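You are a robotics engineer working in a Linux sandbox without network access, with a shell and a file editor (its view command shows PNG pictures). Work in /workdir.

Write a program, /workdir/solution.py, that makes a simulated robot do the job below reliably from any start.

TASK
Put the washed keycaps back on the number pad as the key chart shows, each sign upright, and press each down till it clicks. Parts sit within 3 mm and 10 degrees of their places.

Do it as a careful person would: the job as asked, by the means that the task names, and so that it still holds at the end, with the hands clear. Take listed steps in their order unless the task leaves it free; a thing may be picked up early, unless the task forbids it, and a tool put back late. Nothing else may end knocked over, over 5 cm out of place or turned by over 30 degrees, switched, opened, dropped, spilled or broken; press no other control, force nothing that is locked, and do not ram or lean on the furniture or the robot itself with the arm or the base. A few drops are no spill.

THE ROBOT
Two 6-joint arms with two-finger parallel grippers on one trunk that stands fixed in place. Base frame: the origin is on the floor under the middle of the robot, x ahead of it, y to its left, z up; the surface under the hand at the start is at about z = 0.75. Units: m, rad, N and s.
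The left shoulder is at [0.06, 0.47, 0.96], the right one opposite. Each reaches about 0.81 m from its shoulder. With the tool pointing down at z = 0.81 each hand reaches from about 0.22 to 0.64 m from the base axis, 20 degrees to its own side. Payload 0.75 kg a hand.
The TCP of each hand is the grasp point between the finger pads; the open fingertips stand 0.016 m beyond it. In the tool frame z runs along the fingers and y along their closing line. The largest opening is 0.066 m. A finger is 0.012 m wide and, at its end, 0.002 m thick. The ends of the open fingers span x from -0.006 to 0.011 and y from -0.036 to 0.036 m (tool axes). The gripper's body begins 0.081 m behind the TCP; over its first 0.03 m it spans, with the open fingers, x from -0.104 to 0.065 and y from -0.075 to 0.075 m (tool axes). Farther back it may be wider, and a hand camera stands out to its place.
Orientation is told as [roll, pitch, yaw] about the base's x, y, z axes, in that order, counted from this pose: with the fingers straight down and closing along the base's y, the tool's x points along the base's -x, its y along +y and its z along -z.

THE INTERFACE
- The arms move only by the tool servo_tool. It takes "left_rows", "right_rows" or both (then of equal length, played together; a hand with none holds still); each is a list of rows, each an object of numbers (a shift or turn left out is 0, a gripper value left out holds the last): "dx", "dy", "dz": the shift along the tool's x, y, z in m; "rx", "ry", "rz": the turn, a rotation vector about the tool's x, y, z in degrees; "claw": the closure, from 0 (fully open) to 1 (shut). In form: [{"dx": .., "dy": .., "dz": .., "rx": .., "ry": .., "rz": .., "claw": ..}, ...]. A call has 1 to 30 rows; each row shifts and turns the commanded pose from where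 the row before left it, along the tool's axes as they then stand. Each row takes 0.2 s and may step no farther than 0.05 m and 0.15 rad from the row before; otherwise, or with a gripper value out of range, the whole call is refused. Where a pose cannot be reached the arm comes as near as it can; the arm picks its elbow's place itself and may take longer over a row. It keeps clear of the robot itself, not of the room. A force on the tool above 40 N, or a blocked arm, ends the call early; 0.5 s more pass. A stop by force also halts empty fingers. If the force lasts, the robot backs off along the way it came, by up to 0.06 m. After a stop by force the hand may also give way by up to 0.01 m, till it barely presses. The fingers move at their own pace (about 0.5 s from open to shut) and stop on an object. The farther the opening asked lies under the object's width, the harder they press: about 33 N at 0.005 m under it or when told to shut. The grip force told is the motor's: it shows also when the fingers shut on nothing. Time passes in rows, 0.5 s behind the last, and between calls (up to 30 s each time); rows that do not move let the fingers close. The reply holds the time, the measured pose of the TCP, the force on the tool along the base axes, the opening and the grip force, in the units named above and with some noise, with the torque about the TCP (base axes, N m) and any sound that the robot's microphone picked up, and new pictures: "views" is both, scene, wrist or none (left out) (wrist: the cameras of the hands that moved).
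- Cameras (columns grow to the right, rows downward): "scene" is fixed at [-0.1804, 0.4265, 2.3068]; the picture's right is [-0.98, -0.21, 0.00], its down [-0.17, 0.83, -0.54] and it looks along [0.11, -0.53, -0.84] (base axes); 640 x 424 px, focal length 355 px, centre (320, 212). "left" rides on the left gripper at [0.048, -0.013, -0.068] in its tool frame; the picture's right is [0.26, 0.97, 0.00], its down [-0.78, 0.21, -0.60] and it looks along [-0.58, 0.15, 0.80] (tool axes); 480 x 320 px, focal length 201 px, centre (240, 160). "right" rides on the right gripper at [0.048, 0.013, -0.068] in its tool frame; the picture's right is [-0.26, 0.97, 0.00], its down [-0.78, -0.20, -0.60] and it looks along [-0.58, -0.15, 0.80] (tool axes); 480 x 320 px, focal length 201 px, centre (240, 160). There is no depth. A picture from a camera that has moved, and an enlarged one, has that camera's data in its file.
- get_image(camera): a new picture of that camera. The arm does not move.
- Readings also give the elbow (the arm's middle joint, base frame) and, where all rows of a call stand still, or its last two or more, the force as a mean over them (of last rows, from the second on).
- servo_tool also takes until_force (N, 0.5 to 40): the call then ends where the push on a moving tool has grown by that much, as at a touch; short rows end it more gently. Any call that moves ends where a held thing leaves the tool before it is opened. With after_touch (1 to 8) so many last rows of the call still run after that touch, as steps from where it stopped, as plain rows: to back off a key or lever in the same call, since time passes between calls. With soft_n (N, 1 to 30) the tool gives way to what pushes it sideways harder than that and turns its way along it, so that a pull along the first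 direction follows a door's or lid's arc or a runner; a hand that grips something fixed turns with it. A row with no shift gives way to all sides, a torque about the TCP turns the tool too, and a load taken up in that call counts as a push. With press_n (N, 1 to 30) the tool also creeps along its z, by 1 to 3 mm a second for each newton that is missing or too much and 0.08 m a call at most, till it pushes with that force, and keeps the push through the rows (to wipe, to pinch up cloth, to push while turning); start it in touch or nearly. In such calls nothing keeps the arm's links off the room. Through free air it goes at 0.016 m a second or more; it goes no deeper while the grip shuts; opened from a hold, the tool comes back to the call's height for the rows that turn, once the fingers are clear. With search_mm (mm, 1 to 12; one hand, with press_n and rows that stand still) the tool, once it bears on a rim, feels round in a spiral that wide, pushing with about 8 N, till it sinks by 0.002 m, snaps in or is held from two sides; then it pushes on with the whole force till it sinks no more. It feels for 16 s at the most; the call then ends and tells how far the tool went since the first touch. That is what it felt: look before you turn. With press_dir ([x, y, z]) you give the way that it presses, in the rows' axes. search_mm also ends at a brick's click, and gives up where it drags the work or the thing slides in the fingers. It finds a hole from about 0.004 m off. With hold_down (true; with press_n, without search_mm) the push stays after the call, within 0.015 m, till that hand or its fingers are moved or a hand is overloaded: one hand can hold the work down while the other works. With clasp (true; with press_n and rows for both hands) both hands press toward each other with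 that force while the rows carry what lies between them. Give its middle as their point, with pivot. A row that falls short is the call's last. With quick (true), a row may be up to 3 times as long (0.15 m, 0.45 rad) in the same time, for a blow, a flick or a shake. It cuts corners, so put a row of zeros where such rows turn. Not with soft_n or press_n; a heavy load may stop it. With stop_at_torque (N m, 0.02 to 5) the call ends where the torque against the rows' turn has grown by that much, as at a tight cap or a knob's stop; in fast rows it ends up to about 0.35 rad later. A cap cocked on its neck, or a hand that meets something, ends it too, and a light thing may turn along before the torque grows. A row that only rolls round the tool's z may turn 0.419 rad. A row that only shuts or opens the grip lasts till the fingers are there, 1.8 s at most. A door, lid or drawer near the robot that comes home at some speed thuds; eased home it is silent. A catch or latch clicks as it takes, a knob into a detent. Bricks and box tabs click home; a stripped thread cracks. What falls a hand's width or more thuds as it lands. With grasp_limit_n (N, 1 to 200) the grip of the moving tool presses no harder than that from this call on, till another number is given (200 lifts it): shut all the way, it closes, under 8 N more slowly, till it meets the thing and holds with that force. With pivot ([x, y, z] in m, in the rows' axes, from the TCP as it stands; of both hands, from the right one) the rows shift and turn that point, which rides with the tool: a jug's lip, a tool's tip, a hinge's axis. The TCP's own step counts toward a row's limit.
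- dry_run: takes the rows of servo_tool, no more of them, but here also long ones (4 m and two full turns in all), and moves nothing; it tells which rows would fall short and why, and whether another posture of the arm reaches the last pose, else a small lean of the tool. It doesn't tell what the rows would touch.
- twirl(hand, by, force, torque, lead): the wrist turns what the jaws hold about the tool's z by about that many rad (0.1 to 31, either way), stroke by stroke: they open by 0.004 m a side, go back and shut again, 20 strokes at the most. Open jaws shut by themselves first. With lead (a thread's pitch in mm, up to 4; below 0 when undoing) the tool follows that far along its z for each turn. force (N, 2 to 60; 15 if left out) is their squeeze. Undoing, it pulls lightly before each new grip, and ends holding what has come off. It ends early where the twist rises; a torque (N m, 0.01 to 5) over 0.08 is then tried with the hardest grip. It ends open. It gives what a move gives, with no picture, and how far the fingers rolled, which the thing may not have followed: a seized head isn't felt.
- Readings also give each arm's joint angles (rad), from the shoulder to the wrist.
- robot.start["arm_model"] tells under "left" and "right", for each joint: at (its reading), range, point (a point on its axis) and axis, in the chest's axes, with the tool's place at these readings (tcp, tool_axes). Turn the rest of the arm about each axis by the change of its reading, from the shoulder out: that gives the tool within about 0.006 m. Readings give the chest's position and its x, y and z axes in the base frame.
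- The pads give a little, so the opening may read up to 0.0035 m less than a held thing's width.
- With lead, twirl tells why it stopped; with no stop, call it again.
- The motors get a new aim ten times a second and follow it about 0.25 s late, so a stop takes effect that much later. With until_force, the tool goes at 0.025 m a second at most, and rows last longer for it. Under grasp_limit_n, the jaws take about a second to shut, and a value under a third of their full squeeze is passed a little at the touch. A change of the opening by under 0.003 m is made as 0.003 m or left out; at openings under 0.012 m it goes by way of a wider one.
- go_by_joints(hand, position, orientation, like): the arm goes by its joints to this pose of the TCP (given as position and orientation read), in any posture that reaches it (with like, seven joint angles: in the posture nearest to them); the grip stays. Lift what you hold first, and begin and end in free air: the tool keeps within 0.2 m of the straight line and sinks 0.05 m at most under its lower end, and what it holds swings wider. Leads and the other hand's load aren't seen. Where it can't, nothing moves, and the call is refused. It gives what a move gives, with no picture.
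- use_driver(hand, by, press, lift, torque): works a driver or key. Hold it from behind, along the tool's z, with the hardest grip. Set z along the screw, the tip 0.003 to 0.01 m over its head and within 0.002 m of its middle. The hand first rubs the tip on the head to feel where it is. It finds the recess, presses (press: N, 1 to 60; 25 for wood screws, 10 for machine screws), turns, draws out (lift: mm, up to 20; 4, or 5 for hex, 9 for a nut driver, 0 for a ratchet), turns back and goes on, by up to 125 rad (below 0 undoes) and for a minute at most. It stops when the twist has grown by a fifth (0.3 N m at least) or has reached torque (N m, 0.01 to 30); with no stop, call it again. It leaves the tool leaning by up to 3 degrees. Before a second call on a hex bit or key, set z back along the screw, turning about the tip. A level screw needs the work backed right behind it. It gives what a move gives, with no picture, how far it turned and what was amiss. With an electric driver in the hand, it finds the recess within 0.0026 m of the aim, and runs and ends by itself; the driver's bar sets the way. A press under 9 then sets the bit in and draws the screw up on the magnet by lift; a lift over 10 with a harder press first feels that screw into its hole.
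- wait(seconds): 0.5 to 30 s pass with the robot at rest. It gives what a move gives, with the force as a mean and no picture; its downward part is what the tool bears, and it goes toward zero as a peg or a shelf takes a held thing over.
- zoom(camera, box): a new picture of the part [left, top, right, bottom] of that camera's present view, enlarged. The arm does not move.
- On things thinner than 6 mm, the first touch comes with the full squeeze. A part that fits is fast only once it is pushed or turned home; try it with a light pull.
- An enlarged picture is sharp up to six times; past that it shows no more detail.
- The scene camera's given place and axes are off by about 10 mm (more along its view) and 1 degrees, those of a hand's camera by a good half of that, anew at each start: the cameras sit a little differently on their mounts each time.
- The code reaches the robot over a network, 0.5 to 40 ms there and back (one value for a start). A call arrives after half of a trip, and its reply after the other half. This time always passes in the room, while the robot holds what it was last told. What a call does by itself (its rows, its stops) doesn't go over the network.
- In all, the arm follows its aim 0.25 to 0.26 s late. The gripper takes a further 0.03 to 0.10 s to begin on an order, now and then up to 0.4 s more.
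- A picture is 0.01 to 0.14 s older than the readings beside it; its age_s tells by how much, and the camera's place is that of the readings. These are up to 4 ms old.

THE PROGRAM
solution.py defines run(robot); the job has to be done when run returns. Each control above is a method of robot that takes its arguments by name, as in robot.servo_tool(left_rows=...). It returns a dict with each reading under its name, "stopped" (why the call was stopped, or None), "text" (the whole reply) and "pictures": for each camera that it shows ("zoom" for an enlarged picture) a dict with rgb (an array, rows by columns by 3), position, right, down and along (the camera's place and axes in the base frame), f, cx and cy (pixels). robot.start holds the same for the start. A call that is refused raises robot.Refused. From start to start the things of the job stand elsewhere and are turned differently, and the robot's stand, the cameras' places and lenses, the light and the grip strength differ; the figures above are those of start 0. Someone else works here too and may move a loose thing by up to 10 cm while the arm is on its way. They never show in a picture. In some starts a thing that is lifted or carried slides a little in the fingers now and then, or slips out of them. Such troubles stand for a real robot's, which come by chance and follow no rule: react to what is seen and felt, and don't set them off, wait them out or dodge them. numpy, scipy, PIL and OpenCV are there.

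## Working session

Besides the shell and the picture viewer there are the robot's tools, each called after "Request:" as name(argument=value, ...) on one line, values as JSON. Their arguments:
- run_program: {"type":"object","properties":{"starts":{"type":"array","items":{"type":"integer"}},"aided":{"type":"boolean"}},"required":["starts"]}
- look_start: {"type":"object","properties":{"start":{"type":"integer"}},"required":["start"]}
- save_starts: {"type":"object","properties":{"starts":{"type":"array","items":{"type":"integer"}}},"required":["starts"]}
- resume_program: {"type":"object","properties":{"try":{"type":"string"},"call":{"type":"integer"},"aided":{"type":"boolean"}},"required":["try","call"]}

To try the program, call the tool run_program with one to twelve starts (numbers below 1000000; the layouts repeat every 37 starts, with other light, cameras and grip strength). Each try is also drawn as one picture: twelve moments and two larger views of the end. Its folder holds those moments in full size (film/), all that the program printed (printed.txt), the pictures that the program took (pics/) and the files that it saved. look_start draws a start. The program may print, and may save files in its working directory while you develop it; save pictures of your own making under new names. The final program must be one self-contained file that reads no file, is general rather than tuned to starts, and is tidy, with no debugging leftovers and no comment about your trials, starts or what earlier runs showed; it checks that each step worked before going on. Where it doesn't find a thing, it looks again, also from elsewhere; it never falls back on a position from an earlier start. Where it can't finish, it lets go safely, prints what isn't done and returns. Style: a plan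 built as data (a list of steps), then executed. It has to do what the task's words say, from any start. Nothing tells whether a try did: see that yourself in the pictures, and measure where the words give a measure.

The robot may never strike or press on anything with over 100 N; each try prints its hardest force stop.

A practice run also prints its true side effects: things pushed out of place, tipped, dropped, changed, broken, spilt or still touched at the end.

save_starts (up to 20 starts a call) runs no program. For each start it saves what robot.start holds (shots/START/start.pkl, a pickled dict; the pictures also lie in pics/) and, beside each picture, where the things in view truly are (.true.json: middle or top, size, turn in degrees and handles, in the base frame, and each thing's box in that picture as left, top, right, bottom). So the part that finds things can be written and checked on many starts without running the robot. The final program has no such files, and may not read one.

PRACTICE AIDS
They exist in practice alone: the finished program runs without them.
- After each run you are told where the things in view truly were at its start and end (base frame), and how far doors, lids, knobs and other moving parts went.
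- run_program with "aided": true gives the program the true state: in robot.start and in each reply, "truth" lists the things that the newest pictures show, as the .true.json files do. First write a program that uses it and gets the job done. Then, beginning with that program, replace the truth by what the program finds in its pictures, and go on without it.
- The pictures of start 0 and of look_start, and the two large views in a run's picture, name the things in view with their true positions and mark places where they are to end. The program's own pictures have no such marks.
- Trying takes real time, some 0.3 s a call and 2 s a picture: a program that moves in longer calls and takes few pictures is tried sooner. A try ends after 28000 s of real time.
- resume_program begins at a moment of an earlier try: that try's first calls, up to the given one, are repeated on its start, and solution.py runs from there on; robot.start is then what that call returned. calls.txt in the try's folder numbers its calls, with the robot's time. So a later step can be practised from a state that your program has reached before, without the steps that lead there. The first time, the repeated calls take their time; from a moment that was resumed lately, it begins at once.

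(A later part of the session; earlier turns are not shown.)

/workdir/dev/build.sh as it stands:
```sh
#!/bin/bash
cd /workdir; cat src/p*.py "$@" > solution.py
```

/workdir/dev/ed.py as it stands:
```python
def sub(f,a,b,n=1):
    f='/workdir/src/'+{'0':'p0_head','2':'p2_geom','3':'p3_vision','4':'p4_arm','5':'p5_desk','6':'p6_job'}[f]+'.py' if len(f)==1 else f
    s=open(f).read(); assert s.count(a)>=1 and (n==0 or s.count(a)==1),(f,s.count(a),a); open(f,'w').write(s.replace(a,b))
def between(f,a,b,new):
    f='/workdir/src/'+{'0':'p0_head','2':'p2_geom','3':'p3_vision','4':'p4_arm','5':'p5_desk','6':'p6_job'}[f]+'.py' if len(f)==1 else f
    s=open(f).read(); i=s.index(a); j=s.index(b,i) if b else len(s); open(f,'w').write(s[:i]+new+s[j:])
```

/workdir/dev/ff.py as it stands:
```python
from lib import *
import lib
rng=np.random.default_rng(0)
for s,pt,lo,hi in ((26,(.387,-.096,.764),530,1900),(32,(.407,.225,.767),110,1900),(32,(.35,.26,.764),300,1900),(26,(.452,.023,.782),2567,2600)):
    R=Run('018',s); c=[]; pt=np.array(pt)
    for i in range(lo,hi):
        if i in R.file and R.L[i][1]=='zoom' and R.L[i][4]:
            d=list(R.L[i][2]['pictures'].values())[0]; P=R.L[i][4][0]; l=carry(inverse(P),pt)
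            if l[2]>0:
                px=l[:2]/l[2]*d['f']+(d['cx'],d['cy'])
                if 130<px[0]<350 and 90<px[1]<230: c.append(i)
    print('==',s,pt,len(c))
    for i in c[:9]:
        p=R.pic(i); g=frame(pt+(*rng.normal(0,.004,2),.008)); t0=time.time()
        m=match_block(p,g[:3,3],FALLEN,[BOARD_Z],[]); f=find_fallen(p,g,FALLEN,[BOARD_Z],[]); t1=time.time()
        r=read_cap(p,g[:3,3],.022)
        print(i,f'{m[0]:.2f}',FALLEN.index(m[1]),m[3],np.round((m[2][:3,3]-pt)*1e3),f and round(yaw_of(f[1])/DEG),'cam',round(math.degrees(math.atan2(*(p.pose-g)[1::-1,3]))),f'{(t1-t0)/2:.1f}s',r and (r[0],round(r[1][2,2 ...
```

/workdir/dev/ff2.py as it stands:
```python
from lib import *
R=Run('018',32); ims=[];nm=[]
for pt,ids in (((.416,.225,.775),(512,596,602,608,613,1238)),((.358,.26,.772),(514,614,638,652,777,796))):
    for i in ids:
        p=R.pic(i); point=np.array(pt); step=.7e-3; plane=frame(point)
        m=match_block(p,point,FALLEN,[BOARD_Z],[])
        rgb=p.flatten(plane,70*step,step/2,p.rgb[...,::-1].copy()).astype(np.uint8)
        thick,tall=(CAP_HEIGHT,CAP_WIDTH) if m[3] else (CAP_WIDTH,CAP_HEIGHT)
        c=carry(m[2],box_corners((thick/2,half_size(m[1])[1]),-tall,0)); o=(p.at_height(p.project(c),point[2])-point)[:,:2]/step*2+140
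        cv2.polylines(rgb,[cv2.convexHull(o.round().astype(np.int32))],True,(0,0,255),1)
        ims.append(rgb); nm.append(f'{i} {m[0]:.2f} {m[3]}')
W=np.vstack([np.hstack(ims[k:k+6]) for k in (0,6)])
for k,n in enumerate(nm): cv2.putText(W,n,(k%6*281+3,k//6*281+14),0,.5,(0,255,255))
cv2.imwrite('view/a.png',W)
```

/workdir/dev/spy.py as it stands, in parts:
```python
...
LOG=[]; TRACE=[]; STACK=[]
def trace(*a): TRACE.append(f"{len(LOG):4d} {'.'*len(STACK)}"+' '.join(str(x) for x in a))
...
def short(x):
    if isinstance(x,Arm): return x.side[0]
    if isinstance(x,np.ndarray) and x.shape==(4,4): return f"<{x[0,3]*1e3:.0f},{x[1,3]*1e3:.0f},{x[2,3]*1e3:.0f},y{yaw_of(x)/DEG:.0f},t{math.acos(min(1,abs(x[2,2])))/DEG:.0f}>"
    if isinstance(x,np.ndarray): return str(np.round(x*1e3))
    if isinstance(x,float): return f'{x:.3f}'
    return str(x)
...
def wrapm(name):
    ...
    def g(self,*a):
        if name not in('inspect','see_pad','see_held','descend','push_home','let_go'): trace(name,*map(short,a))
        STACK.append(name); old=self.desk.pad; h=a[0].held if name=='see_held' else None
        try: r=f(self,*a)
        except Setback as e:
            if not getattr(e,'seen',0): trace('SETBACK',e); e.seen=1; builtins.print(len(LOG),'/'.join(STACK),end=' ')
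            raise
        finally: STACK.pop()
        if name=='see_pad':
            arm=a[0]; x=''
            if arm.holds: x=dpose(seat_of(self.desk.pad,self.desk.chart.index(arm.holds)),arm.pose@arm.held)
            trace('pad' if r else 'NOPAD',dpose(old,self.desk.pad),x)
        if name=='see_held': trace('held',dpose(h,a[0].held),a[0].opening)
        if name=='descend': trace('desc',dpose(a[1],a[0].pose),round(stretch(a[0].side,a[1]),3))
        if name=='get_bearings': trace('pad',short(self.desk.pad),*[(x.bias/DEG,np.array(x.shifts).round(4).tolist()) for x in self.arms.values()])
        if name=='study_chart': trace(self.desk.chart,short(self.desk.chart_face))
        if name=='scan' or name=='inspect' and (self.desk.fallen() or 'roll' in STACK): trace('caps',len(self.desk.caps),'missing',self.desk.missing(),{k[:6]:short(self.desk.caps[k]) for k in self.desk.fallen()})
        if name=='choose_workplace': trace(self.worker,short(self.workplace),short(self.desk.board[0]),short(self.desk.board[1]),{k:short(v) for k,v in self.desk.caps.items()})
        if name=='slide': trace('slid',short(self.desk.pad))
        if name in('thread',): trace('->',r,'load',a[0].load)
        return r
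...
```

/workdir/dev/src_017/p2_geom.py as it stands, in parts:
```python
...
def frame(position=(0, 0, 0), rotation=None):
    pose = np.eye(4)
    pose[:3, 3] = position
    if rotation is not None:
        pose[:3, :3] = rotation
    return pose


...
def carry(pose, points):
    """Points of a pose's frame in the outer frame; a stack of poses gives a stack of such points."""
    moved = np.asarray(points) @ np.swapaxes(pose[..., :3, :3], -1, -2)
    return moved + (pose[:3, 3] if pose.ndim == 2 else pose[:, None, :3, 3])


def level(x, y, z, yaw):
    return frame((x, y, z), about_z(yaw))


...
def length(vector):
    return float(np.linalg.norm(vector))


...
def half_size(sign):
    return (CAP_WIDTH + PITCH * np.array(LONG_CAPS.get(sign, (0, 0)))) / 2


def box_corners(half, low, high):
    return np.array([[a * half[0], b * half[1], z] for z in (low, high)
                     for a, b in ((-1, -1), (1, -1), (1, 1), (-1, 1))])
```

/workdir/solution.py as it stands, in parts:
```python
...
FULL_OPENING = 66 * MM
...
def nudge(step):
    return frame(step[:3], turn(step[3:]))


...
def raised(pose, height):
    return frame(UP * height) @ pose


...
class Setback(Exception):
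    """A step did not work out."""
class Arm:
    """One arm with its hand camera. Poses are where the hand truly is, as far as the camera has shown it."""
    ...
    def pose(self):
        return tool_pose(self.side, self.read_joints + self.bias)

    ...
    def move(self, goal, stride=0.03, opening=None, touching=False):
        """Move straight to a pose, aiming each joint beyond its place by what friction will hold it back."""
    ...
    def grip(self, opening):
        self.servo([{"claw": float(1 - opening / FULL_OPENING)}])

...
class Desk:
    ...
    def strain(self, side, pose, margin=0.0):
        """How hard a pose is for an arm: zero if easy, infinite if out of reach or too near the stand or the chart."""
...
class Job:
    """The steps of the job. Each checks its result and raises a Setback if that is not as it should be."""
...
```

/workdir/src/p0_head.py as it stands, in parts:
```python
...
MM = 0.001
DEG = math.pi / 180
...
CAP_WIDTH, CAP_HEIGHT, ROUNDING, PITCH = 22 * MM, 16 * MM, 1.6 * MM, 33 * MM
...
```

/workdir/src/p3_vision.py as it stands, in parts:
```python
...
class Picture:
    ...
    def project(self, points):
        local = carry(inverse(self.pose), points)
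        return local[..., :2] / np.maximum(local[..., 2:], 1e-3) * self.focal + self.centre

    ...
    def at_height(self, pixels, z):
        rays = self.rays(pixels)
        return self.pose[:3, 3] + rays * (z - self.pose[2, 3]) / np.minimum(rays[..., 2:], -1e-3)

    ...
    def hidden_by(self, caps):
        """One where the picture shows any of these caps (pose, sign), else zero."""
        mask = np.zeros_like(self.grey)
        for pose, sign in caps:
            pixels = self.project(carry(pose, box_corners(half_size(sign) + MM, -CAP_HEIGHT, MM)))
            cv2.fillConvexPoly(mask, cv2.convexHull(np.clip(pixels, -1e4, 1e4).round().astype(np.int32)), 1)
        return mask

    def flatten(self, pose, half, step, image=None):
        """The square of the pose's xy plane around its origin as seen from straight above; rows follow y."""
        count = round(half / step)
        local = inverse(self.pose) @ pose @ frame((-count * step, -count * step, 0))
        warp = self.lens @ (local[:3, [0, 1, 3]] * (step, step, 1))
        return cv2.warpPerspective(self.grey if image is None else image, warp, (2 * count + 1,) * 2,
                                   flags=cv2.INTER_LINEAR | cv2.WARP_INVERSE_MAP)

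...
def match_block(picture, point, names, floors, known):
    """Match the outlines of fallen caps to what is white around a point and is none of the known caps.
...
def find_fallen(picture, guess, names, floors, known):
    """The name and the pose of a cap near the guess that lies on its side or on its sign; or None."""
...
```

View /workdir/view/a.png

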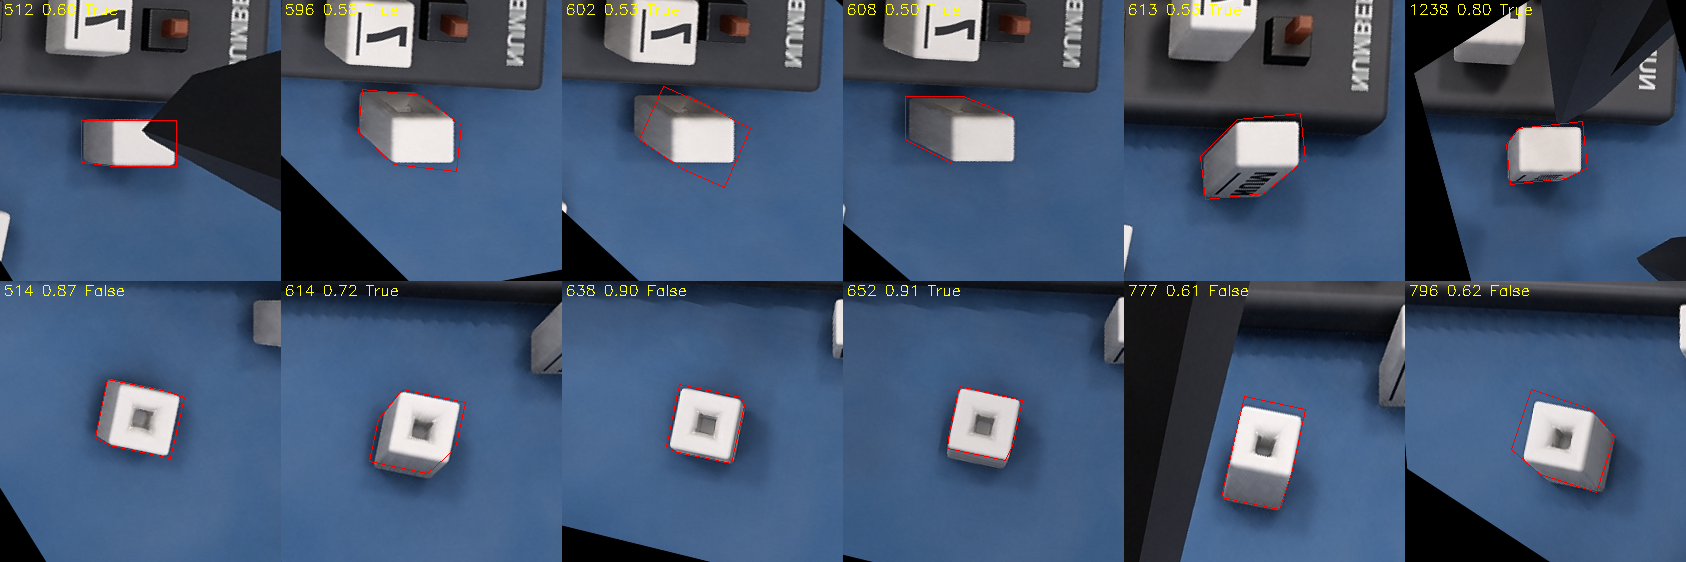

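```bash
cd /workdir && cat > /tmp/e.py <<'EOF'
import sys; sys.path.insert(0,'/workdir/dev')
from ed import *
between('3','def match_block(','def find_fallen(','''def match_block(picture, point, names, floors, known):
    """Match drawings of fallen caps to a plan view around a point, leaving out the known caps (pose, sign).

    Gives the best one's likeness (up to 1), name and pose, and whether it lies on its side.
    """
    plan = picture.flatten(frame(point), 75 * MM, MM, picture.white)
    plan = np.clip(plan / (np.percentile(plan[50:-50, 50:-50], 96) + 1), 0.3, 1)
    plan[picture.flatten(frame(point), 75 * MM, MM, picture.hidden_by(known)) > 0.5] = 0.45
    matches = []
    for name, floor, on_side, yaw in itertools.product(names, floors, (False, True), np.arange(0, 180, 7.5) * DEG):
        thick, tall = (CAP_HEIGHT, CAP_WIDTH) if on_side else (CAP_WIDTH, CAP_HEIGHT)
        top = level(*picture.at_height(picture.project(point), floor + tall / 2)[:2], floor + tall, yaw)
        half, drawing = np.array([thick / 2, half_size(name)[1]]) - 0.8 * MM, np.zeros((101, 101), np.float32)
        parts = [(half, tall, 0.45), (half, 0, 1)] + [((3 * MM, 3 * MM), 0, 0.4)] * (not on_side)
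        for size, depth, shade in parts:
            corners = picture.at_height(picture.project(carry(top, box_corners(size, -depth, 0))), point[2])
            outline = np.round(8 * ((corners - point)[:, :2] / MM + 50)).astype(np.int32)
            cv2.fillConvexPoly(drawing, cv2.convexHull(outline), shade, shift=3)
        window = cv2.dilate(np.sign(drawing), np.ones((9, 9), np.uint8))
        drawing = (drawing - drawing.sum() / window.sum()) * window
        product, total, squares = (cv2.matchTemplate(image, kernel, cv2.TM_CCORR)
                                   for image, kernel in ((plan, drawing), (plan, window), (plan ** 2, window)))
        scores = product / np.sqrt(squares - total ** 2 / window.sum() + 0.005 * window.sum()) / length(drawing)
        _, score, _, place = cv2.minMaxLoc(scores)
        matches.append((score, name, frame((*(np.array(place) - len(scores) // 2) * MM, 0)) @ top, on_side))
    return max(matches, key=lambda match: match[0])


''')
EOF
python3 /tmp/e.py; sed -i 's/((26,(.387,-.096,.764),530,1900),(32,(.407,.225,.767),110,1900),(32,(.35,.26,.764),300,1900),(26,(.452,.023,.782),2567,2600))/((26,(.352,-.096,.764),530,1900),(32,(.416,.225,.767),110,1900),(32,(.358,.26,.764),300,1900))/; s/c\[:9\]/c[::max(1,len(c)\/\/14)]/' dev/ff.py; python3 dev/ff.py; python3 dev/ff2.py
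```

```text
== 26 [ 0.352 -0.096  0.764] 4
592 0.85 0 False [ 1. -1.  8.] 0 cam 163 0.4s ('6', np.float64(1.0))
594 0.81 0 False [ 1. -3.  8.] -8 cam 169 0.4s ('6', np.float64(1.0))
795 0.46 1 False [-30.  -7.   8.] None cam 63 0.4s None
801 0.41 1 False [ -2. -59.   8.] None cam 57 0.4s None
== 32 [0.416 0.225 0.767] 53
174 0.71 0 True [-4.  3. 11.] 90 cam 90 0.4s None
596 0.90 0 True [-1. -2. 11.] 90 cam -141 0.4s None
608 0.88 0 True [-2. -1. 11.] 90 cam -155 0.4s None
621 0.89 0 True [ 1.  7. 11.] 90 cam 82 0.4s None
650 0.90 0 True [-2.  1. 11.] 90 cam 125 0.4s None
700 0.93 0 True [-2. -1. 11.] 90 cam 171 0.4s None
728 0.90 0 True [ 2.  5. 11.] 90 cam 53 0.4s None
784 0.87 0 True [-1.  9. 11.] 90 cam 120 0.4s None
901 0.87 0 True [ 1. 10. 11.] 90 cam 93 0.4s None
955 0.90 0 True [-2. -1. 11.] 90 cam -166 0.4s None
1005 0.50 1 True [ 30. -15.  11.] None cam 136 0.4s None
1024 0.85 0 True [-3.  3. 11.] 90 cam 133 0.4s None
1153 0.90 0 True [-1.  1. 11.] 90 cam 162 0.4s None
1244 0.95 0 True [ 1.  3. 11.] 90 cam 156 0.4s None
1395 0.67 0 True [-3.  8. 11.] -90 cam -126 0.4s ('7', np.float64(1.0))
1688 0.88 0 True [-3.  2. 11.] 90 cam 167 0.4s None
1810 0.86 0 True [-0.  4. 11.] 90 cam 140 0.4s None
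1896 0.89 0 True [ 2.  5. 11.] 90 cam 85 0.4s None
== 32 [0.358 0.26  0.764] 43
514 0.91 0 False [ 1. -1.  8.] 15 cam -156 0.4s None
652 0.91 0 False [-0.  1.  8.] 15 cam 113 0.4s None
768 0.88 0 False [5. 7. 8.] 15 cam 51 0.4s None
796 0.87 0 False [5. 5. 8.] 15 cam 46 0.4s None
956 0.89 0 False [-0. -3.  8.] 15 cam -149 0.4s None
986 0.78 0 False [ 3. 11.  8.] 15 cam 67 0.4s None
1032 0.56 0 True [-0. 17. 14.] None cam 144 0.4s None
1154 0.91 0 False [0. 0. 8.] 15 cam 165 0.4s None
1196 0.89 0 False [-1. -2.  8.] 15 cam -176 0.4s None
1293 0.89 0 False [2. 2. 8.] 15 cam 147 0.4s None
1340 0.92 0 False [3. 2. 8.] 15 cam -167 0.4s None
1504 0.52 0 True [-4. 13. 14.] None cam 103 0.4s None
1572 0.89 0 False [1. 2. 8.] 15 cam 161 0.4s None
1776 0.87 0 False [3. 8. 8.] 15 cam 84 0.4s None
1888 0.89 0 False [1. 2. 8.] 15 cam 133 0.4s None
```

```bash
cd /workdir && cat > dev/drop.py <<'EOF'


import random
_rng=random.Random()
DROPS={'n':0,'at':None,'phase':None}
DROP_COUNT,CALL_LIMIT=4,1500
PHASES=['carry','over','low','tumble','tumble']
_pick=Job.pick
def _drop(arm,rows,k):
    DROPS['phase']=None
    rows=[dict(r) for r in rows[:min(k,22)+3]]; k=min(k,22,len(rows)-1)
    aim=DROPS['aim0']
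    for r in rows: aim=aim@nudge(np.array([r['dx'],r['dy'],r['dz'],r['rx']*DEG,r['ry']*DEG,r['rz']*DEG]))
    rows+=[{},{},{},{}]
    rows[k]['claw']=float(max(0,1-(arm.opening+0.007)/FULL_OPENING)); rows[k+2]['claw']=1.0
    _servo(arm,rows); arm.aim=aim; arm.adrift=True
    raise Setback('test drop')
def _pick2(self,arm,sign,grip):
    DROPS['n']+=1
    if DROPS['at'] is None:
        _rng.seed(int(arm.robot.start['pictures']['scene']['rgb'].sum()))
        DROPS['at']={n:_rng.choice(PHASES) for n in _rng.sample(range(2,30,2),DROP_COUNT)}
    DROPS['phase']=None
    _pick(self,arm,sign,grip)
    ph=DROPS['at'].get(DROPS['n'])
    if ph=='tumble':
        for lean in (45,-45,35,-35):
            goal=raised(arm.pose@nudge([0,0,0,0,lean*DEG,0]),0.005)
            if self.desk.strain(arm.side,goal)<8 and -goal[2,2]>0.66: arm.move(goal); break
        trace('DROP',sign,ph,short(arm.pose)); builtins.print(len(LOG),'DROP',sign,ph,end=' ')
        arm.grip(arm.opening+.007); arm.grip(0); arm.adrift=True
        raise Setback('test drop')
    DROPS['phase']=ph
Job.pick=_pick2
_play=Arm.play
def _play2(self,*a):
    DROPS['aim0']=self.aim
    if len(LOG)>CALL_LIMIT: raise SystemError('call limit')
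    return _play(self,*a)
Arm.play=_play2
_servo=Arm.servo
def _servo2(self,rows):
    ph=DROPS['phase']
    if self.holds and ph and len(rows)>=3 and STACK and STACK[-1] in('shift','thread') and 'dx' in rows[0]:
        k=None
        if ph=='carry': k=_rng.randrange(0,len(rows)-1)
        if ph=='over' or ph=='low' and (STACK[-1]=='shift' or _rng.random()<.4): k=len(rows)-1
        if k is not None:
            trace('DROP',self.holds,ph,k,len(rows),short(self.pose)); builtins.print(len(LOG),'DROP',self.holds,ph,end=' ')
            _drop(self,rows,k)
    return _servo(self,rows)
Arm.servo=_servo2
EOF
sed -i "s/builtins.print(len(LOG),'\/'.join(STACK),end=' ')/builtins.print(len(LOG),end=' ')/" dev/spy.py
dev/build.sh dev/spy.py dev/drop.py && python3 -m pyflakes solution.py 2>/dev/null | head; python3 -c "exec(open('solution.py').read())"
```

```text
(no output)
```

Request:
run_program(starts=[23,26,27,32,33,34])

```text
start 23: the program ran to its end; ended at 876 s after 721 calls; force stops 0; side effects: none; picture: runs/019_start23/film.png
truly, at the start (base frame, m): number pad middle [0.435, -0.061, 0.768], turned -89.0 degrees; keycap middle [0.307, 0.174, 0.764], turned -91.0 degrees; keycap middle [0.501, -0.294, 0.764], turned -69.0 degrees; keycap middle [0.287, 0.251, 0.764], turned 13.0 degrees; keycap middle [0.484, 0.264, 0.764], turned -84.0 degrees; keycap middle [0.396, 0.094, 0.764], turned -88.0 degrees; keycap middle [0.413, -0.211, 0.764], turned -84.0 degrees; keycap middle [0.312, 0.066, 0.764], turned -139.0 degrees; long keycap middle [0.493, 0.092, 0.764], turned -106.0 degrees; keycap middle [0.395, 0.264, 0.764], turned -81.0 degrees; keycap middle [0.398, 0.177, 0.764], turned -109.0 degrees; keycap middle [0.408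, -0.385, 0.764], turned -98.0 degrees; keycap middle [0.386, -0.299, 0.764], turned 134.0 degrees; long keycap middle [0.489, 0.172, 0.764], turned -70.0 degrees; blue parts board middle [0.395, -0.061, 0.753], turned -89.0 degrees; key chart middle [0.71, 0.001, 0.883], turned -84.0 degrees
truly, at the end (base frame, m): number pad middle [0.439, -0.063, 0.768], turned -89.0 degrees; keycap middle [0.498, -0.111, 0.782], turned -89.0 degrees; keycap middle [0.464, -0.013, 0.782], turned -89.0 degrees; keycap middle [0.464, -0.046, 0.782], turned -89.0 degrees; keycap middle [0.465, -0.079, 0.782], turned -89.0 degrees; long keycap middle [0.448, -0.112, 0.782], turned -89.0 degrees; keycap middle [0.431, -0.013, 0.782], turned -89.0 degrees; keycap middle [0.431, -0.046, 0.782], turned -89.0 degrees; keycap middle [0.432, -0.079, 0.782], turned -89.0 degrees; keycap middle [0.398, -0.013, 0.782], turned -89.0 degrees; keycap middle [0.398, -0.046, 0.782], turned -89.0 degrees; keycap middle [0.399, -0.079, 0.782], turned -89.0 degrees; long keycap middle [0.382, -0.113, 0.782], turned -89.0 degrees; long keycap middle [0.365, -0.03, 0.782], turned -90.0 degrees; keycap middle [0.366, -0.08, 0.782], turned -89.0 degrees; blue parts board middle [0.395, -0.061, 0.753], turned -89.0 degrees
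96 DROP ENT tumble 98 Setback: test drop.
180 DROP DEL tumble 182 Setback: test drop.
217 DROP 6 tumble 219 Setback: test drop.
373 DROP 7 tumble 375 Setback: test drop.
All caps are on their stems and pressed home.
calls 721 clock 1160

start 26: the program ran to its end; ended at 935 s after 755 calls; force stops 0; side effects: none; picture: runs/019_start26/film.png
truly, at the start (base frame, m): number pad middle [0.495, -0.01, 0.768], turned -90.0 degrees; keycap middle [0.372, 0.228, 0.764], turned -92.0 degrees; keycap middle [0.556, -0.245, 0.764], turned -70.0 degrees; keycap middle [0.332, 0.318, 0.764], turned -63.0 degrees; keycap middle [0.551, 0.313, 0.764], turned -86.0 degrees; keycap middle [0.462, 0.154, 0.764], turned 112.0 degrees; keycap middle [0.496, -0.179, 0.764], turned -80.0 degrees; keycap middle [0.375, 0.14, 0.764], turned -100.0 degrees; long keycap middle [0.556, 0.142, 0.764], turned -108.0 degrees; keycap middle [0.461, 0.316, 0.764], turned -82.0 degrees; keycap middle [0.463, 0.228, 0.764], turned -110.0 degrees; keycap middle [0.312, -0.357, 0.764], turned -113.0 degrees; keycap middle [0.558, -0.332, 0.764], turned -106.0 degrees; keycap middle [0.465, -0.246, 0.764], turned -75.0 degrees; long keycap middle [0.29, -0.227, 0.764], turned -175.0 degrees; long keycap middle [0.554, 0.221, 0.764], turned -71.0 degrees
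truly, at the end (base frame, m): number pad middle [0.499, -0.01, 0.768], turned -91.0 degrees; keycap middle [0.557, 0.039, 0.782], turned -91.0 degrees; keycap middle [0.556, -0.06, 0.782], turned -91.0 degrees; keycap middle [0.524, 0.04, 0.782], turned -91.0 degrees; keycap middle [0.524, 0.007, 0.782], turned -91.0 degrees; long keycap middle [0.507, -0.059, 0.782], turned -90.0 degrees; keycap middle [0.491, 0.04, 0.782], turned -91.0 degrees; keycap middle [0.491, 0.007, 0.782], turned -90.0 degrees; keycap middle [0.49, -0.026, 0.782], turned -91.0 degrees; keycap middle [0.458, 0.04, 0.782], turned -91.0 degrees; keycap middle [0.458, 0.007, 0.782], turned -91.0 degrees; keycap middle [0.457, -0.026, 0.782], turned -91.0 degrees; long keycap middle [0.441, -0.058, 0.782], turned -91.0 degrees; long keycap middle [0.425, 0.024, 0.782], turned -91.0 degrees; keycap middle [0.424, -0.025, 0.782], turned -91.0 degrees; blue parts board middle [0.455, -0.01, 0.753], turned -90.0 degrees
89 DROP 8 over 90 Setback: test drop.
269 DROP 8 tumble 271 Setback: test drop.
579 DROP 0 tumble 581 Setback: test drop.
616 DROP 0 carry 617 Setback: test drop.
All caps are on their stems and pressed home.
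calls 755 clock 1198

start 27: the program ran to its end; ended at 1047 s after 793 calls; force stops 0; side effects: none; picture: runs/019_start27/film.png
truly, at the start (base frame, m): number pad middle [0.495, -0.01, 0.768], turned -90.0 degrees; keycap middle [0.38, 0.243, 0.764], turned -135.0 degrees; keycap middle [0.556, -0.245, 0.764], turned -70.0 degrees; keycap middle [0.377, 0.306, 0.764], turned -70.0 degrees; keycap middle [0.551, 0.313, 0.764], turned -86.0 degrees; keycap middle [0.473, 0.146, 0.764], turned -160.0 degrees; keycap middle [0.47, -0.16, 0.764], turned -85.0 degrees; keycap middle [0.375, 0.14, 0.764], turned -100.0 degrees; long keycap middle [0.556, 0.142, 0.764], turned -108.0 degrees; keycap middle [0.461, 0.316, 0.764], turned -82.0 degrees; keycap middle [0.488, 0.235, 0.764], turned 171.0 degrees; keycap middle [0.345, -0.335, 0.764], turned -139.0 degrees; keycap middle [0.558, -0.332, 0.764], turned -106.0 degrees; keycap middle [0.465, -0.246, 0.764], turned -75.0 degrees; long keycap middle [0.303, -0.228, 0.764], turned -127.0 degrees; long keycap middle [0.554, 0.221, 0.764], turned -71.0 degrees
truly, at the end (base frame, m): number pad middle [0.495, -0.009, 0.768], turned -90.0 degrees; keycap middle [0.553, 0.041, 0.782], turned -90.0 degrees; keycap middle [0.553, -0.025, 0.782], turned -90.0 degrees; keycap middle [0.52, 0.041, 0.782], turned -90.0 degrees; keycap middle [0.52, 0.008, 0.782], turned -90.0 degrees; keycap middle [0.52, -0.025, 0.782], turned -90.0 degrees; long keycap middle [0.504, -0.058, 0.782], turned -90.0 degrees; keycap middle [0.487, 0.041, 0.782], turned -90.0 degrees; keycap middle [0.487, 0.008, 0.782], turned -90.0 degrees; keycap middle [0.487, -0.025, 0.782], turned -90.0 degrees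; keycap middle [0.454, 0.041, 0.782], turned -91.0 degrees; keycap middle [0.454, 0.008, 0.782], turned -90.0 degrees; keycap middle [0.454, -0.025, 0.782], turned -90.0 degrees; long keycap middle [0.438, -0.058, 0.782], turned -90.0 degrees; long keycap middle [0.421, 0.025, 0.782], turned -90.0 degrees; keycap middle [0.421, -0.025, 0.782], turned -88.0 degrees
209 DROP 3 tumble 211 Setback: test drop.
265 DROP 2 carry 266 Setback: test drop.
423 DROP NUM tumble 425 Setback: test drop.
480 DROP + carry 481 Setback: test drop.
All caps are on their stems and pressed home.
calls 793 clock 1323

start 32: the program ran to its end; ended at 931 s after 741 calls; force stops 0; side effects: none; picture: runs/019_start32/film.png
truly, at the start (base frame, m): number pad middle [0.45, 0.089, 0.768], turned -90.0 degrees; keycap middle [0.345, 0.347, 0.764], turned 60.0 degrees; keycap middle [0.511, -0.146, 0.764], turned -70.0 degrees; keycap middle [0.331, 0.405, 0.764], turned -70.0 degrees; keycap middle [0.573, 0.386, 0.764], turned -96.0 degrees; keycap middle [0.414, 0.244, 0.764], turned -89.0 degrees; keycap middle [0.449, -0.04, 0.764], turned -141.0 degrees; keycap middle [0.33, 0.238, 0.764], turned -100.0 degrees; long keycap middle [0.511, 0.24, 0.764], turned -107.0 degrees; keycap middle [0.416, 0.414, 0.764], turned -82.0 degrees; keycap middle [0.407, 0.303, 0.764], turned -79.0 degrees; keycap middle [0.272, -0.281, 0.764], turned -3.0 degrees; keycap middle [0.525, -0.228, 0.764], turned -89.0 degrees; keycap middle [0.421, -0.147, 0.764], turned -75.0 degrees; long keycap middle [0.258, -0.154, 0.764], turned -49.0 degrees; long keycap middle [0.508, 0.32, 0.764], turned -71.0 degrees
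truly, at the end (base frame, m): number pad middle [0.447, 0.081, 0.768], turned -90.0 degrees; keycap middle [0.505, 0.131, 0.782], turned -91.0 degrees; keycap middle [0.505, 0.098, 0.782], turned -90.0 degrees; keycap middle [0.505, 0.065, 0.782], turned -90.0 degrees; keycap middle [0.505, 0.032, 0.782], turned -90.0 degrees; keycap middle [0.472, 0.131, 0.782], turned -89.0 degrees; keycap middle [0.472, 0.098, 0.782], turned -89.0 degrees; keycap middle [0.472, 0.065, 0.782], turned -91.0 degrees; long keycap middle [0.455, 0.032, 0.782], turned -90.0 degrees; keycap middle [0.439, 0.131, 0.782], turned -90.0 degrees; keycap middle [0.439, 0.098, 0.782], turned -90.0 degrees; keycap middle [0.439, 0.065, 0.782], turned -89.0 degrees; keycap middle [0.406, 0.131, 0.782], turned -90.0 degrees; keycap middle [0.406, 0.098, 0.782], turned -90.0 degrees; keycap middle [0.406, 0.065, 0.782], turned -90.0 degrees; long keycap middle [0.389, 0.032, 0.782], turned -91.0 degrees
164 DROP 4 carry 165 Setback: test drop.
205 Setback: cap 5 is not where it was.
434 DROP ENT tumble 436 Setback: test drop.
554 DROP / tumble 556 Setback: test drop.
635 DROP 6 carry 636 Setback: test drop.
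All caps are on their stems and pressed home.
calls 741 clock 1230

start 33: the program ran to its end; ended at 1071 s after 808 calls; force stops 0; side effects: none; picture: runs/019_start33/film.png
truly, at the start (base frame, m): number pad middle [0.495, -0.01, 0.768], turned -90.0 degrees; keycap middle [0.372, 0.228, 0.764], turned -92.0 degrees; keycap middle [0.508, -0.232, 0.764], turned 171.0 degrees; keycap middle [0.32, 0.293, 0.764], turned 179.0 degrees; keycap middle [0.595, 0.291, 0.764], turned -82.0 degrees; keycap middle [0.459, 0.145, 0.764], turned -89.0 degrees; keycap middle [0.47, -0.16, 0.764], turned -85.0 degrees; keycap middle [0.375, 0.14, 0.764], turned -100.0 degrees; long keycap middle [0.556, 0.142, 0.764], turned -108.0 degrees; keycap middle [0.461, 0.316, 0.764], turned -82.0 degrees; keycap middle [0.451, 0.211, 0.764], turned 68.0 degrees; keycap middle [0.461, -0.334, 0.764], turned -99.0 degrees; keycap middle [0.331, -0.393, 0.764], turned -35.0 degrees; keycap middle [0.571, -0.315, 0.764], turned -70.0 degrees; keycap middle [0.465, -0.245, 0.764], turned -75.0 degrees; long keycap middle [0.289, -0.227, 0.764], turned 67.0 degrees
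truly, at the end (base frame, m): number pad middle [0.495, -0.004, 0.768], turned -90.0 degrees; keycap middle [0.521, 0.045, 0.782], turned -90.0 degrees; keycap middle [0.521, 0.012, 0.782], turned -91.0 degrees; keycap middle [0.52, -0.021, 0.782], turned -91.0 degrees; long keycap middle [0.504, -0.054, 0.782], turned -90.0 degrees; keycap middle [0.488, 0.045, 0.782], turned -90.0 degrees; keycap middle [0.488, 0.012, 0.782], turned -90.0 degrees; keycap middle [0.487, -0.021, 0.782], turned -90.0 degrees; keycap middle [0.455, 0.045, 0.782], turned -90.0 degrees; keycap middle [0.455, 0.012, 0.782], turned -90.0 degrees; keycap middle [0.454, -0.021, 0.782], turned -90.0 degrees; long keycap middle [0.438, -0.054, 0.782], turned -90.0 degrees; long keycap middle [0.421, 0.029, 0.783], turned -90.0 degrees; keycap middle [0.421, -0.02, 0.782], turned -91.0 degrees; blue parts board middle [0.455, -0.01, 0.753], turned -90.0 degrees
truly, parts that move: spray trigger turns from 0 (shut) to 19 (open) degrees: -0 at the start, -0 to -0 on the way, -0 at the end
77 DROP DEL low 78 Setback: test drop.
179 DROP 8 carry 180 Setback: test drop.
287 DROP 2 low 288 Setback: test drop.
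296 Setback: cap 2 is not where it was.
303 Setback: cap 2 is not where it was.
457 DROP 5 carry 458 Setback: test drop.
704 Setback: cap 2 is not where it was.
All caps are on their stems and pressed home.
calls 808 clock 1289

start 34: the program ran to its end; ended at 884 s after 673 calls; force stops 0; side effects: none; picture: runs/019_start34/film.png
truly, at the start (base frame, m): number pad middle [0.445, 0.04, 0.768], turned -90.0 degrees; keycap middle [0.331, 0.311, 0.764], turned 64.0 degrees; keycap middle [0.506, -0.195, 0.764], turned -70.0 degrees; keycap middle [0.327, 0.356, 0.764], turned -70.0 degrees; keycap middle [0.536, 0.362, 0.764], turned -145.0 degrees; keycap middle [0.409, 0.195, 0.764], turned -89.0 degrees; keycap middle [0.438, -0.124, 0.764], turned 161.0 degrees; keycap middle [0.325, 0.19, 0.764], turned -100.0 degrees; long keycap middle [0.506, 0.192, 0.764], turned -108.0 degrees; keycap middle [0.411, 0.366, 0.764], turned -82.0 degrees; keycap middle [0.436, 0.28, 0.764], turned 157.0 degrees; keycap middle [0.459, -0.283, 0.764], turned 68.0 degrees; keycap middle [0.296, -0.301, 0.764], turned 153.0 degrees; keycap middle [0.534, -0.267, 0.764], turned -24.0 degrees; keycap middle [0.442, -0.208, 0.764], turned 157.0 degrees; long keycap middle [0.276, -0.244, 0.764], turned 82.0 degrees
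truly, at the end (base frame, m): number pad middle [0.445, 0.035, 0.768], turned -91.0 degrees; keycap middle [0.504, 0.083, 0.782], turned -91.0 degrees; keycap middle [0.504, 0.05, 0.782], turned -91.0 degrees; keycap middle [0.503, 0.017, 0.782], turned -91.0 degrees; keycap middle [0.503, -0.016, 0.782], turned -91.0 degrees; keycap middle [0.471, 0.084, 0.782], turned -90.0 degrees; keycap middle [0.471, 0.051, 0.782], turned -90.0 degrees; keycap middle [0.47, 0.018, 0.782], turned -91.0 degrees; long keycap middle [0.453, -0.015, 0.782], turned -91.0 degrees; keycap middle [0.438, 0.084, 0.782], turned -91.0 degrees; keycap middle [0.438, 0.051, 0.782], turned -91.0 degrees; keycap middle [0.437, 0.018, 0.782], turned -91.0 degrees; keycap middle [0.405, 0.085, 0.782], turned -90.0 degrees; keycap middle [0.405, 0.052, 0.782], turned -90.0 degrees; keycap middle [0.404, 0.019, 0.782], turned -91.0 degrees; long keycap middle [0.387, -0.014, 0.782], turned -91.0 degrees
68 DROP 9 over 69 Setback: test drop.
259 DROP - tumble 261 Setback: test drop.
377 DROP 8 tumble 379 Setback: test drop.
494 DROP 1 low 495 Setback: test drop.
All caps are on their stems and pressed home.
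calls 673 clock 1165
```

```bash
cd /workdir; cp solution.py dev/drop_019.py; for s in 23 26 27 32 33 34; do echo "== $s $(grep -c ' \.*roll' runs/019_start$s/trace.txt) rolls, pops $(grep -c 'HEARD.*pop' runs/019_start$s/trace.txt)"; done; grep -A22 "seat 0" runs/019_start33/trace.txt | cut -c1-150; grep -A25 "slide" runs/019_start33/trace.txt | tail -22 | cut -c1-150;  grep -A28 "DROP 2" runs/019_start33/trace.txt | cut -c1-150
```

```text
== 23 0 rolls, pops 0
== 26 0 rolls, pops 0
== 27 6 rolls, pops 0
== 32 3 rolls, pops 0
== 33 7 rolls, pops 1
== 34 0 rolls, pops 0
 600 seat 0
 601 .pick r 0 <0,0,8,y0,t0>
 608 ..desc [ 0.4 -0.5  1.  -0.2 -0.  -0.2] 0.534
 610 .thread r 15
 612 ..pad [-1.3  0.9  0.5 -0.4  0.6  0.1] [ 0.5 -1.2 37.5  0.1 -0.7  0.1]
 613 ..held [ 0.4 -0.1  2.2 -0.3  0.6 -0.3] 0.0213
 615 ..held [ 0.  -0.   0.1  0.1 -0.1 -0. ] 0.0213
 616 ..pad [ 0.  -0.3  0.3  0.5 -0.6  0.1] [-0.1  0.6 20.4 -0.7  0.4  0.2]
 618 ..pad [ 0.2 -0.1 -0.2  0.  -0.   0. ] [-0.3  0.2 10.2 -0.4 -0.   0.2]
 620 ..pad [-0.  0.  0. -0. -0. -0.] [-0.8 -0.3  0.3 -0.3  0.  -0.3]
 620 .-> True load 5.7
 621 ..HEARD snap None
 624 shift 4
 625 .pick l 4 <0,0,8,y0,t0>
 630 ..desc [ 0.   0.3  0.8  0.   0.1 -0. ] 0.432
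 634 .held [ 0.1 -0.4  0.6 -0.2 -0.1  0.1] 0.0213
 634 .put l <314,13,772,y-90,t0>
 640 seat 4
 641 .pick r 4 <0,0,8,y0,t0>
 648 ..desc [-1.2 -0.6 -1.2  0.1 -0.1  0. ] 0.542
 650 .thread r 6
 652 ..pad [ 0.5  0.4 -0.7  0.  -0.2 -0.1] [-0.6 -0.9 41.2 -0.3  0.   0.1]
 653 ..held [ 2.1 -0.1 -0.6 -0.4 -0.8  0.3] 0.0209
 123 ..pad [-0.2 -0.3  0.1  0.1  0.3  0. ] [ 1.9 -0.5  6.2 -0.2 -0.8  0.1]
 125 ..pad [-0.   0.   0.4 -0.5  0.3 -0.2] [ 0.6 -0.1 -0.9  0.5 -0.5  0.2]
 125 .-> True load 6.5
 126 ..HEARD snap None
 129 seat ENT
 129 .pick r ENT <0,0,8,y0,t0>
--
 779 slide <493,-10,777,y-90,t0>
 779 .take_hold r 14 <-0,-2,8,y90,t10>
 781 ..pad [ 0.6 -2.3  0.4 -0.1 -0.3  0. ] 
 783 ..pad [-0.  -0.2 -0.4  0.1 -0.   0. ] 
 784 ..desc [ 1.   0.8  1.5 -0.3  0.1 -0.1] 0.4
 785 .drag r 14 <-0,-2,8,y90,t10> <493,-10,777,y-90,t0>
 787 ..pad [-0.6 -0.6  1.6  0.8  0.8 -0.1] 
 789 ..pad [-0.   0.1  0.1  0.3  0.1  0.1] 
 791 ..pad [ 0.  -0.1 -0.1  0.  -0.3 -0.1] 
 793 ..pad [ 0.1  0.1 -0.2 -0.1  0.   0. ] 
 798 .pad [ 0.1  0.5 -0.1 -0.1  0.  -0.1] 
 798 slid <494,-8,774,y-90,t0>
 798 check
 800 .pad [-3.6 -0.4  2.  -0.2  0.5 -0. ] 
 806 .pad [ 2.4  2.2 -0.5  0.3 -0.4  0. ] 
 287 ..DROP 2 low 12 13 <576,-319,838,y133,t0>
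 288 ..SETBACK test drop
 289 find_pad
 291 scan [365. -96. 772.] 0
 294 caps 11 missing [] {}
 294 seat 2
 294 .pick r 2 <0,0,8,y0,t0>
 296 ..SETBACK cap 2 is not where it was
 296 find_pad
 298 scan [354. -99. 772.] 0
 301 caps 11 missing [] {}
 301 shift 2
 301 .pick r 2 <0,0,8,y0,t0>
 303 ..caps 11 missing ['2'] {'with i': '<352,-101,785,y-83,t0>'}
 303 ..SETBACK cap 2 is not where it was
 303 find_pad
 305 scan [351. -96. 772.] 0
 308 caps 11 missing ['2'] {'with i': '<352,-101,785,y-83,t0>'}
 308 roll with its sign hidden
 310 .caps 11 missing [] {}
 310 seat 8
 310 .pick r 8 <0,0,8,y0,t0>
 316 ..desc [-0.5 -0.9 -0.1  0.1 -0.   0. ] 0.406
 318 .thread r 4
 320 ..pad [-0.8 -5.3 -1.8  0.3  0.7  0.1] [-1.   5.4 41.5 -0.3 -0.6  0. ]
 321 ..held [ 1.  -0.   1.4 -0.7 -0.6  0.1] 0.0213
 323 ..held [ 0.1 -0.   0.1  0.2  0.1  0. ] 0.0213
 324 ..pad [-0.2 -0.3 -0.2  0.   0.6  0.1] [-0.7 -0.  20.1 -0.1 -0.5  0. ]
 326 ..pad [-0.2  0.   0.2  0.   0.1 -0. ] [-0.9 -0.6  8.8 -0.1 -0.1  0.2]
```

```bash
cd /workdir; wc -l src/*.py; cat dev/build.sh; grep -n "HEARD.*pop" runs/019_start33/trace.txt; grep -c . runs/019_start33/trace.txt
```

```text
   54 src/p0_head.py
   48 src/p1_signs.py
  113 src/p2_geom.py
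  474 src/p3_vision.py
  204 src/p4_arm.py
  262 src/p5_desk.py
  661 src/p6_job.py
 1816 total
#!/bin/bash
cd /workdir; cat src/p*.py "$@" > solution.py
355: 736 .HEARD pop None
388
```

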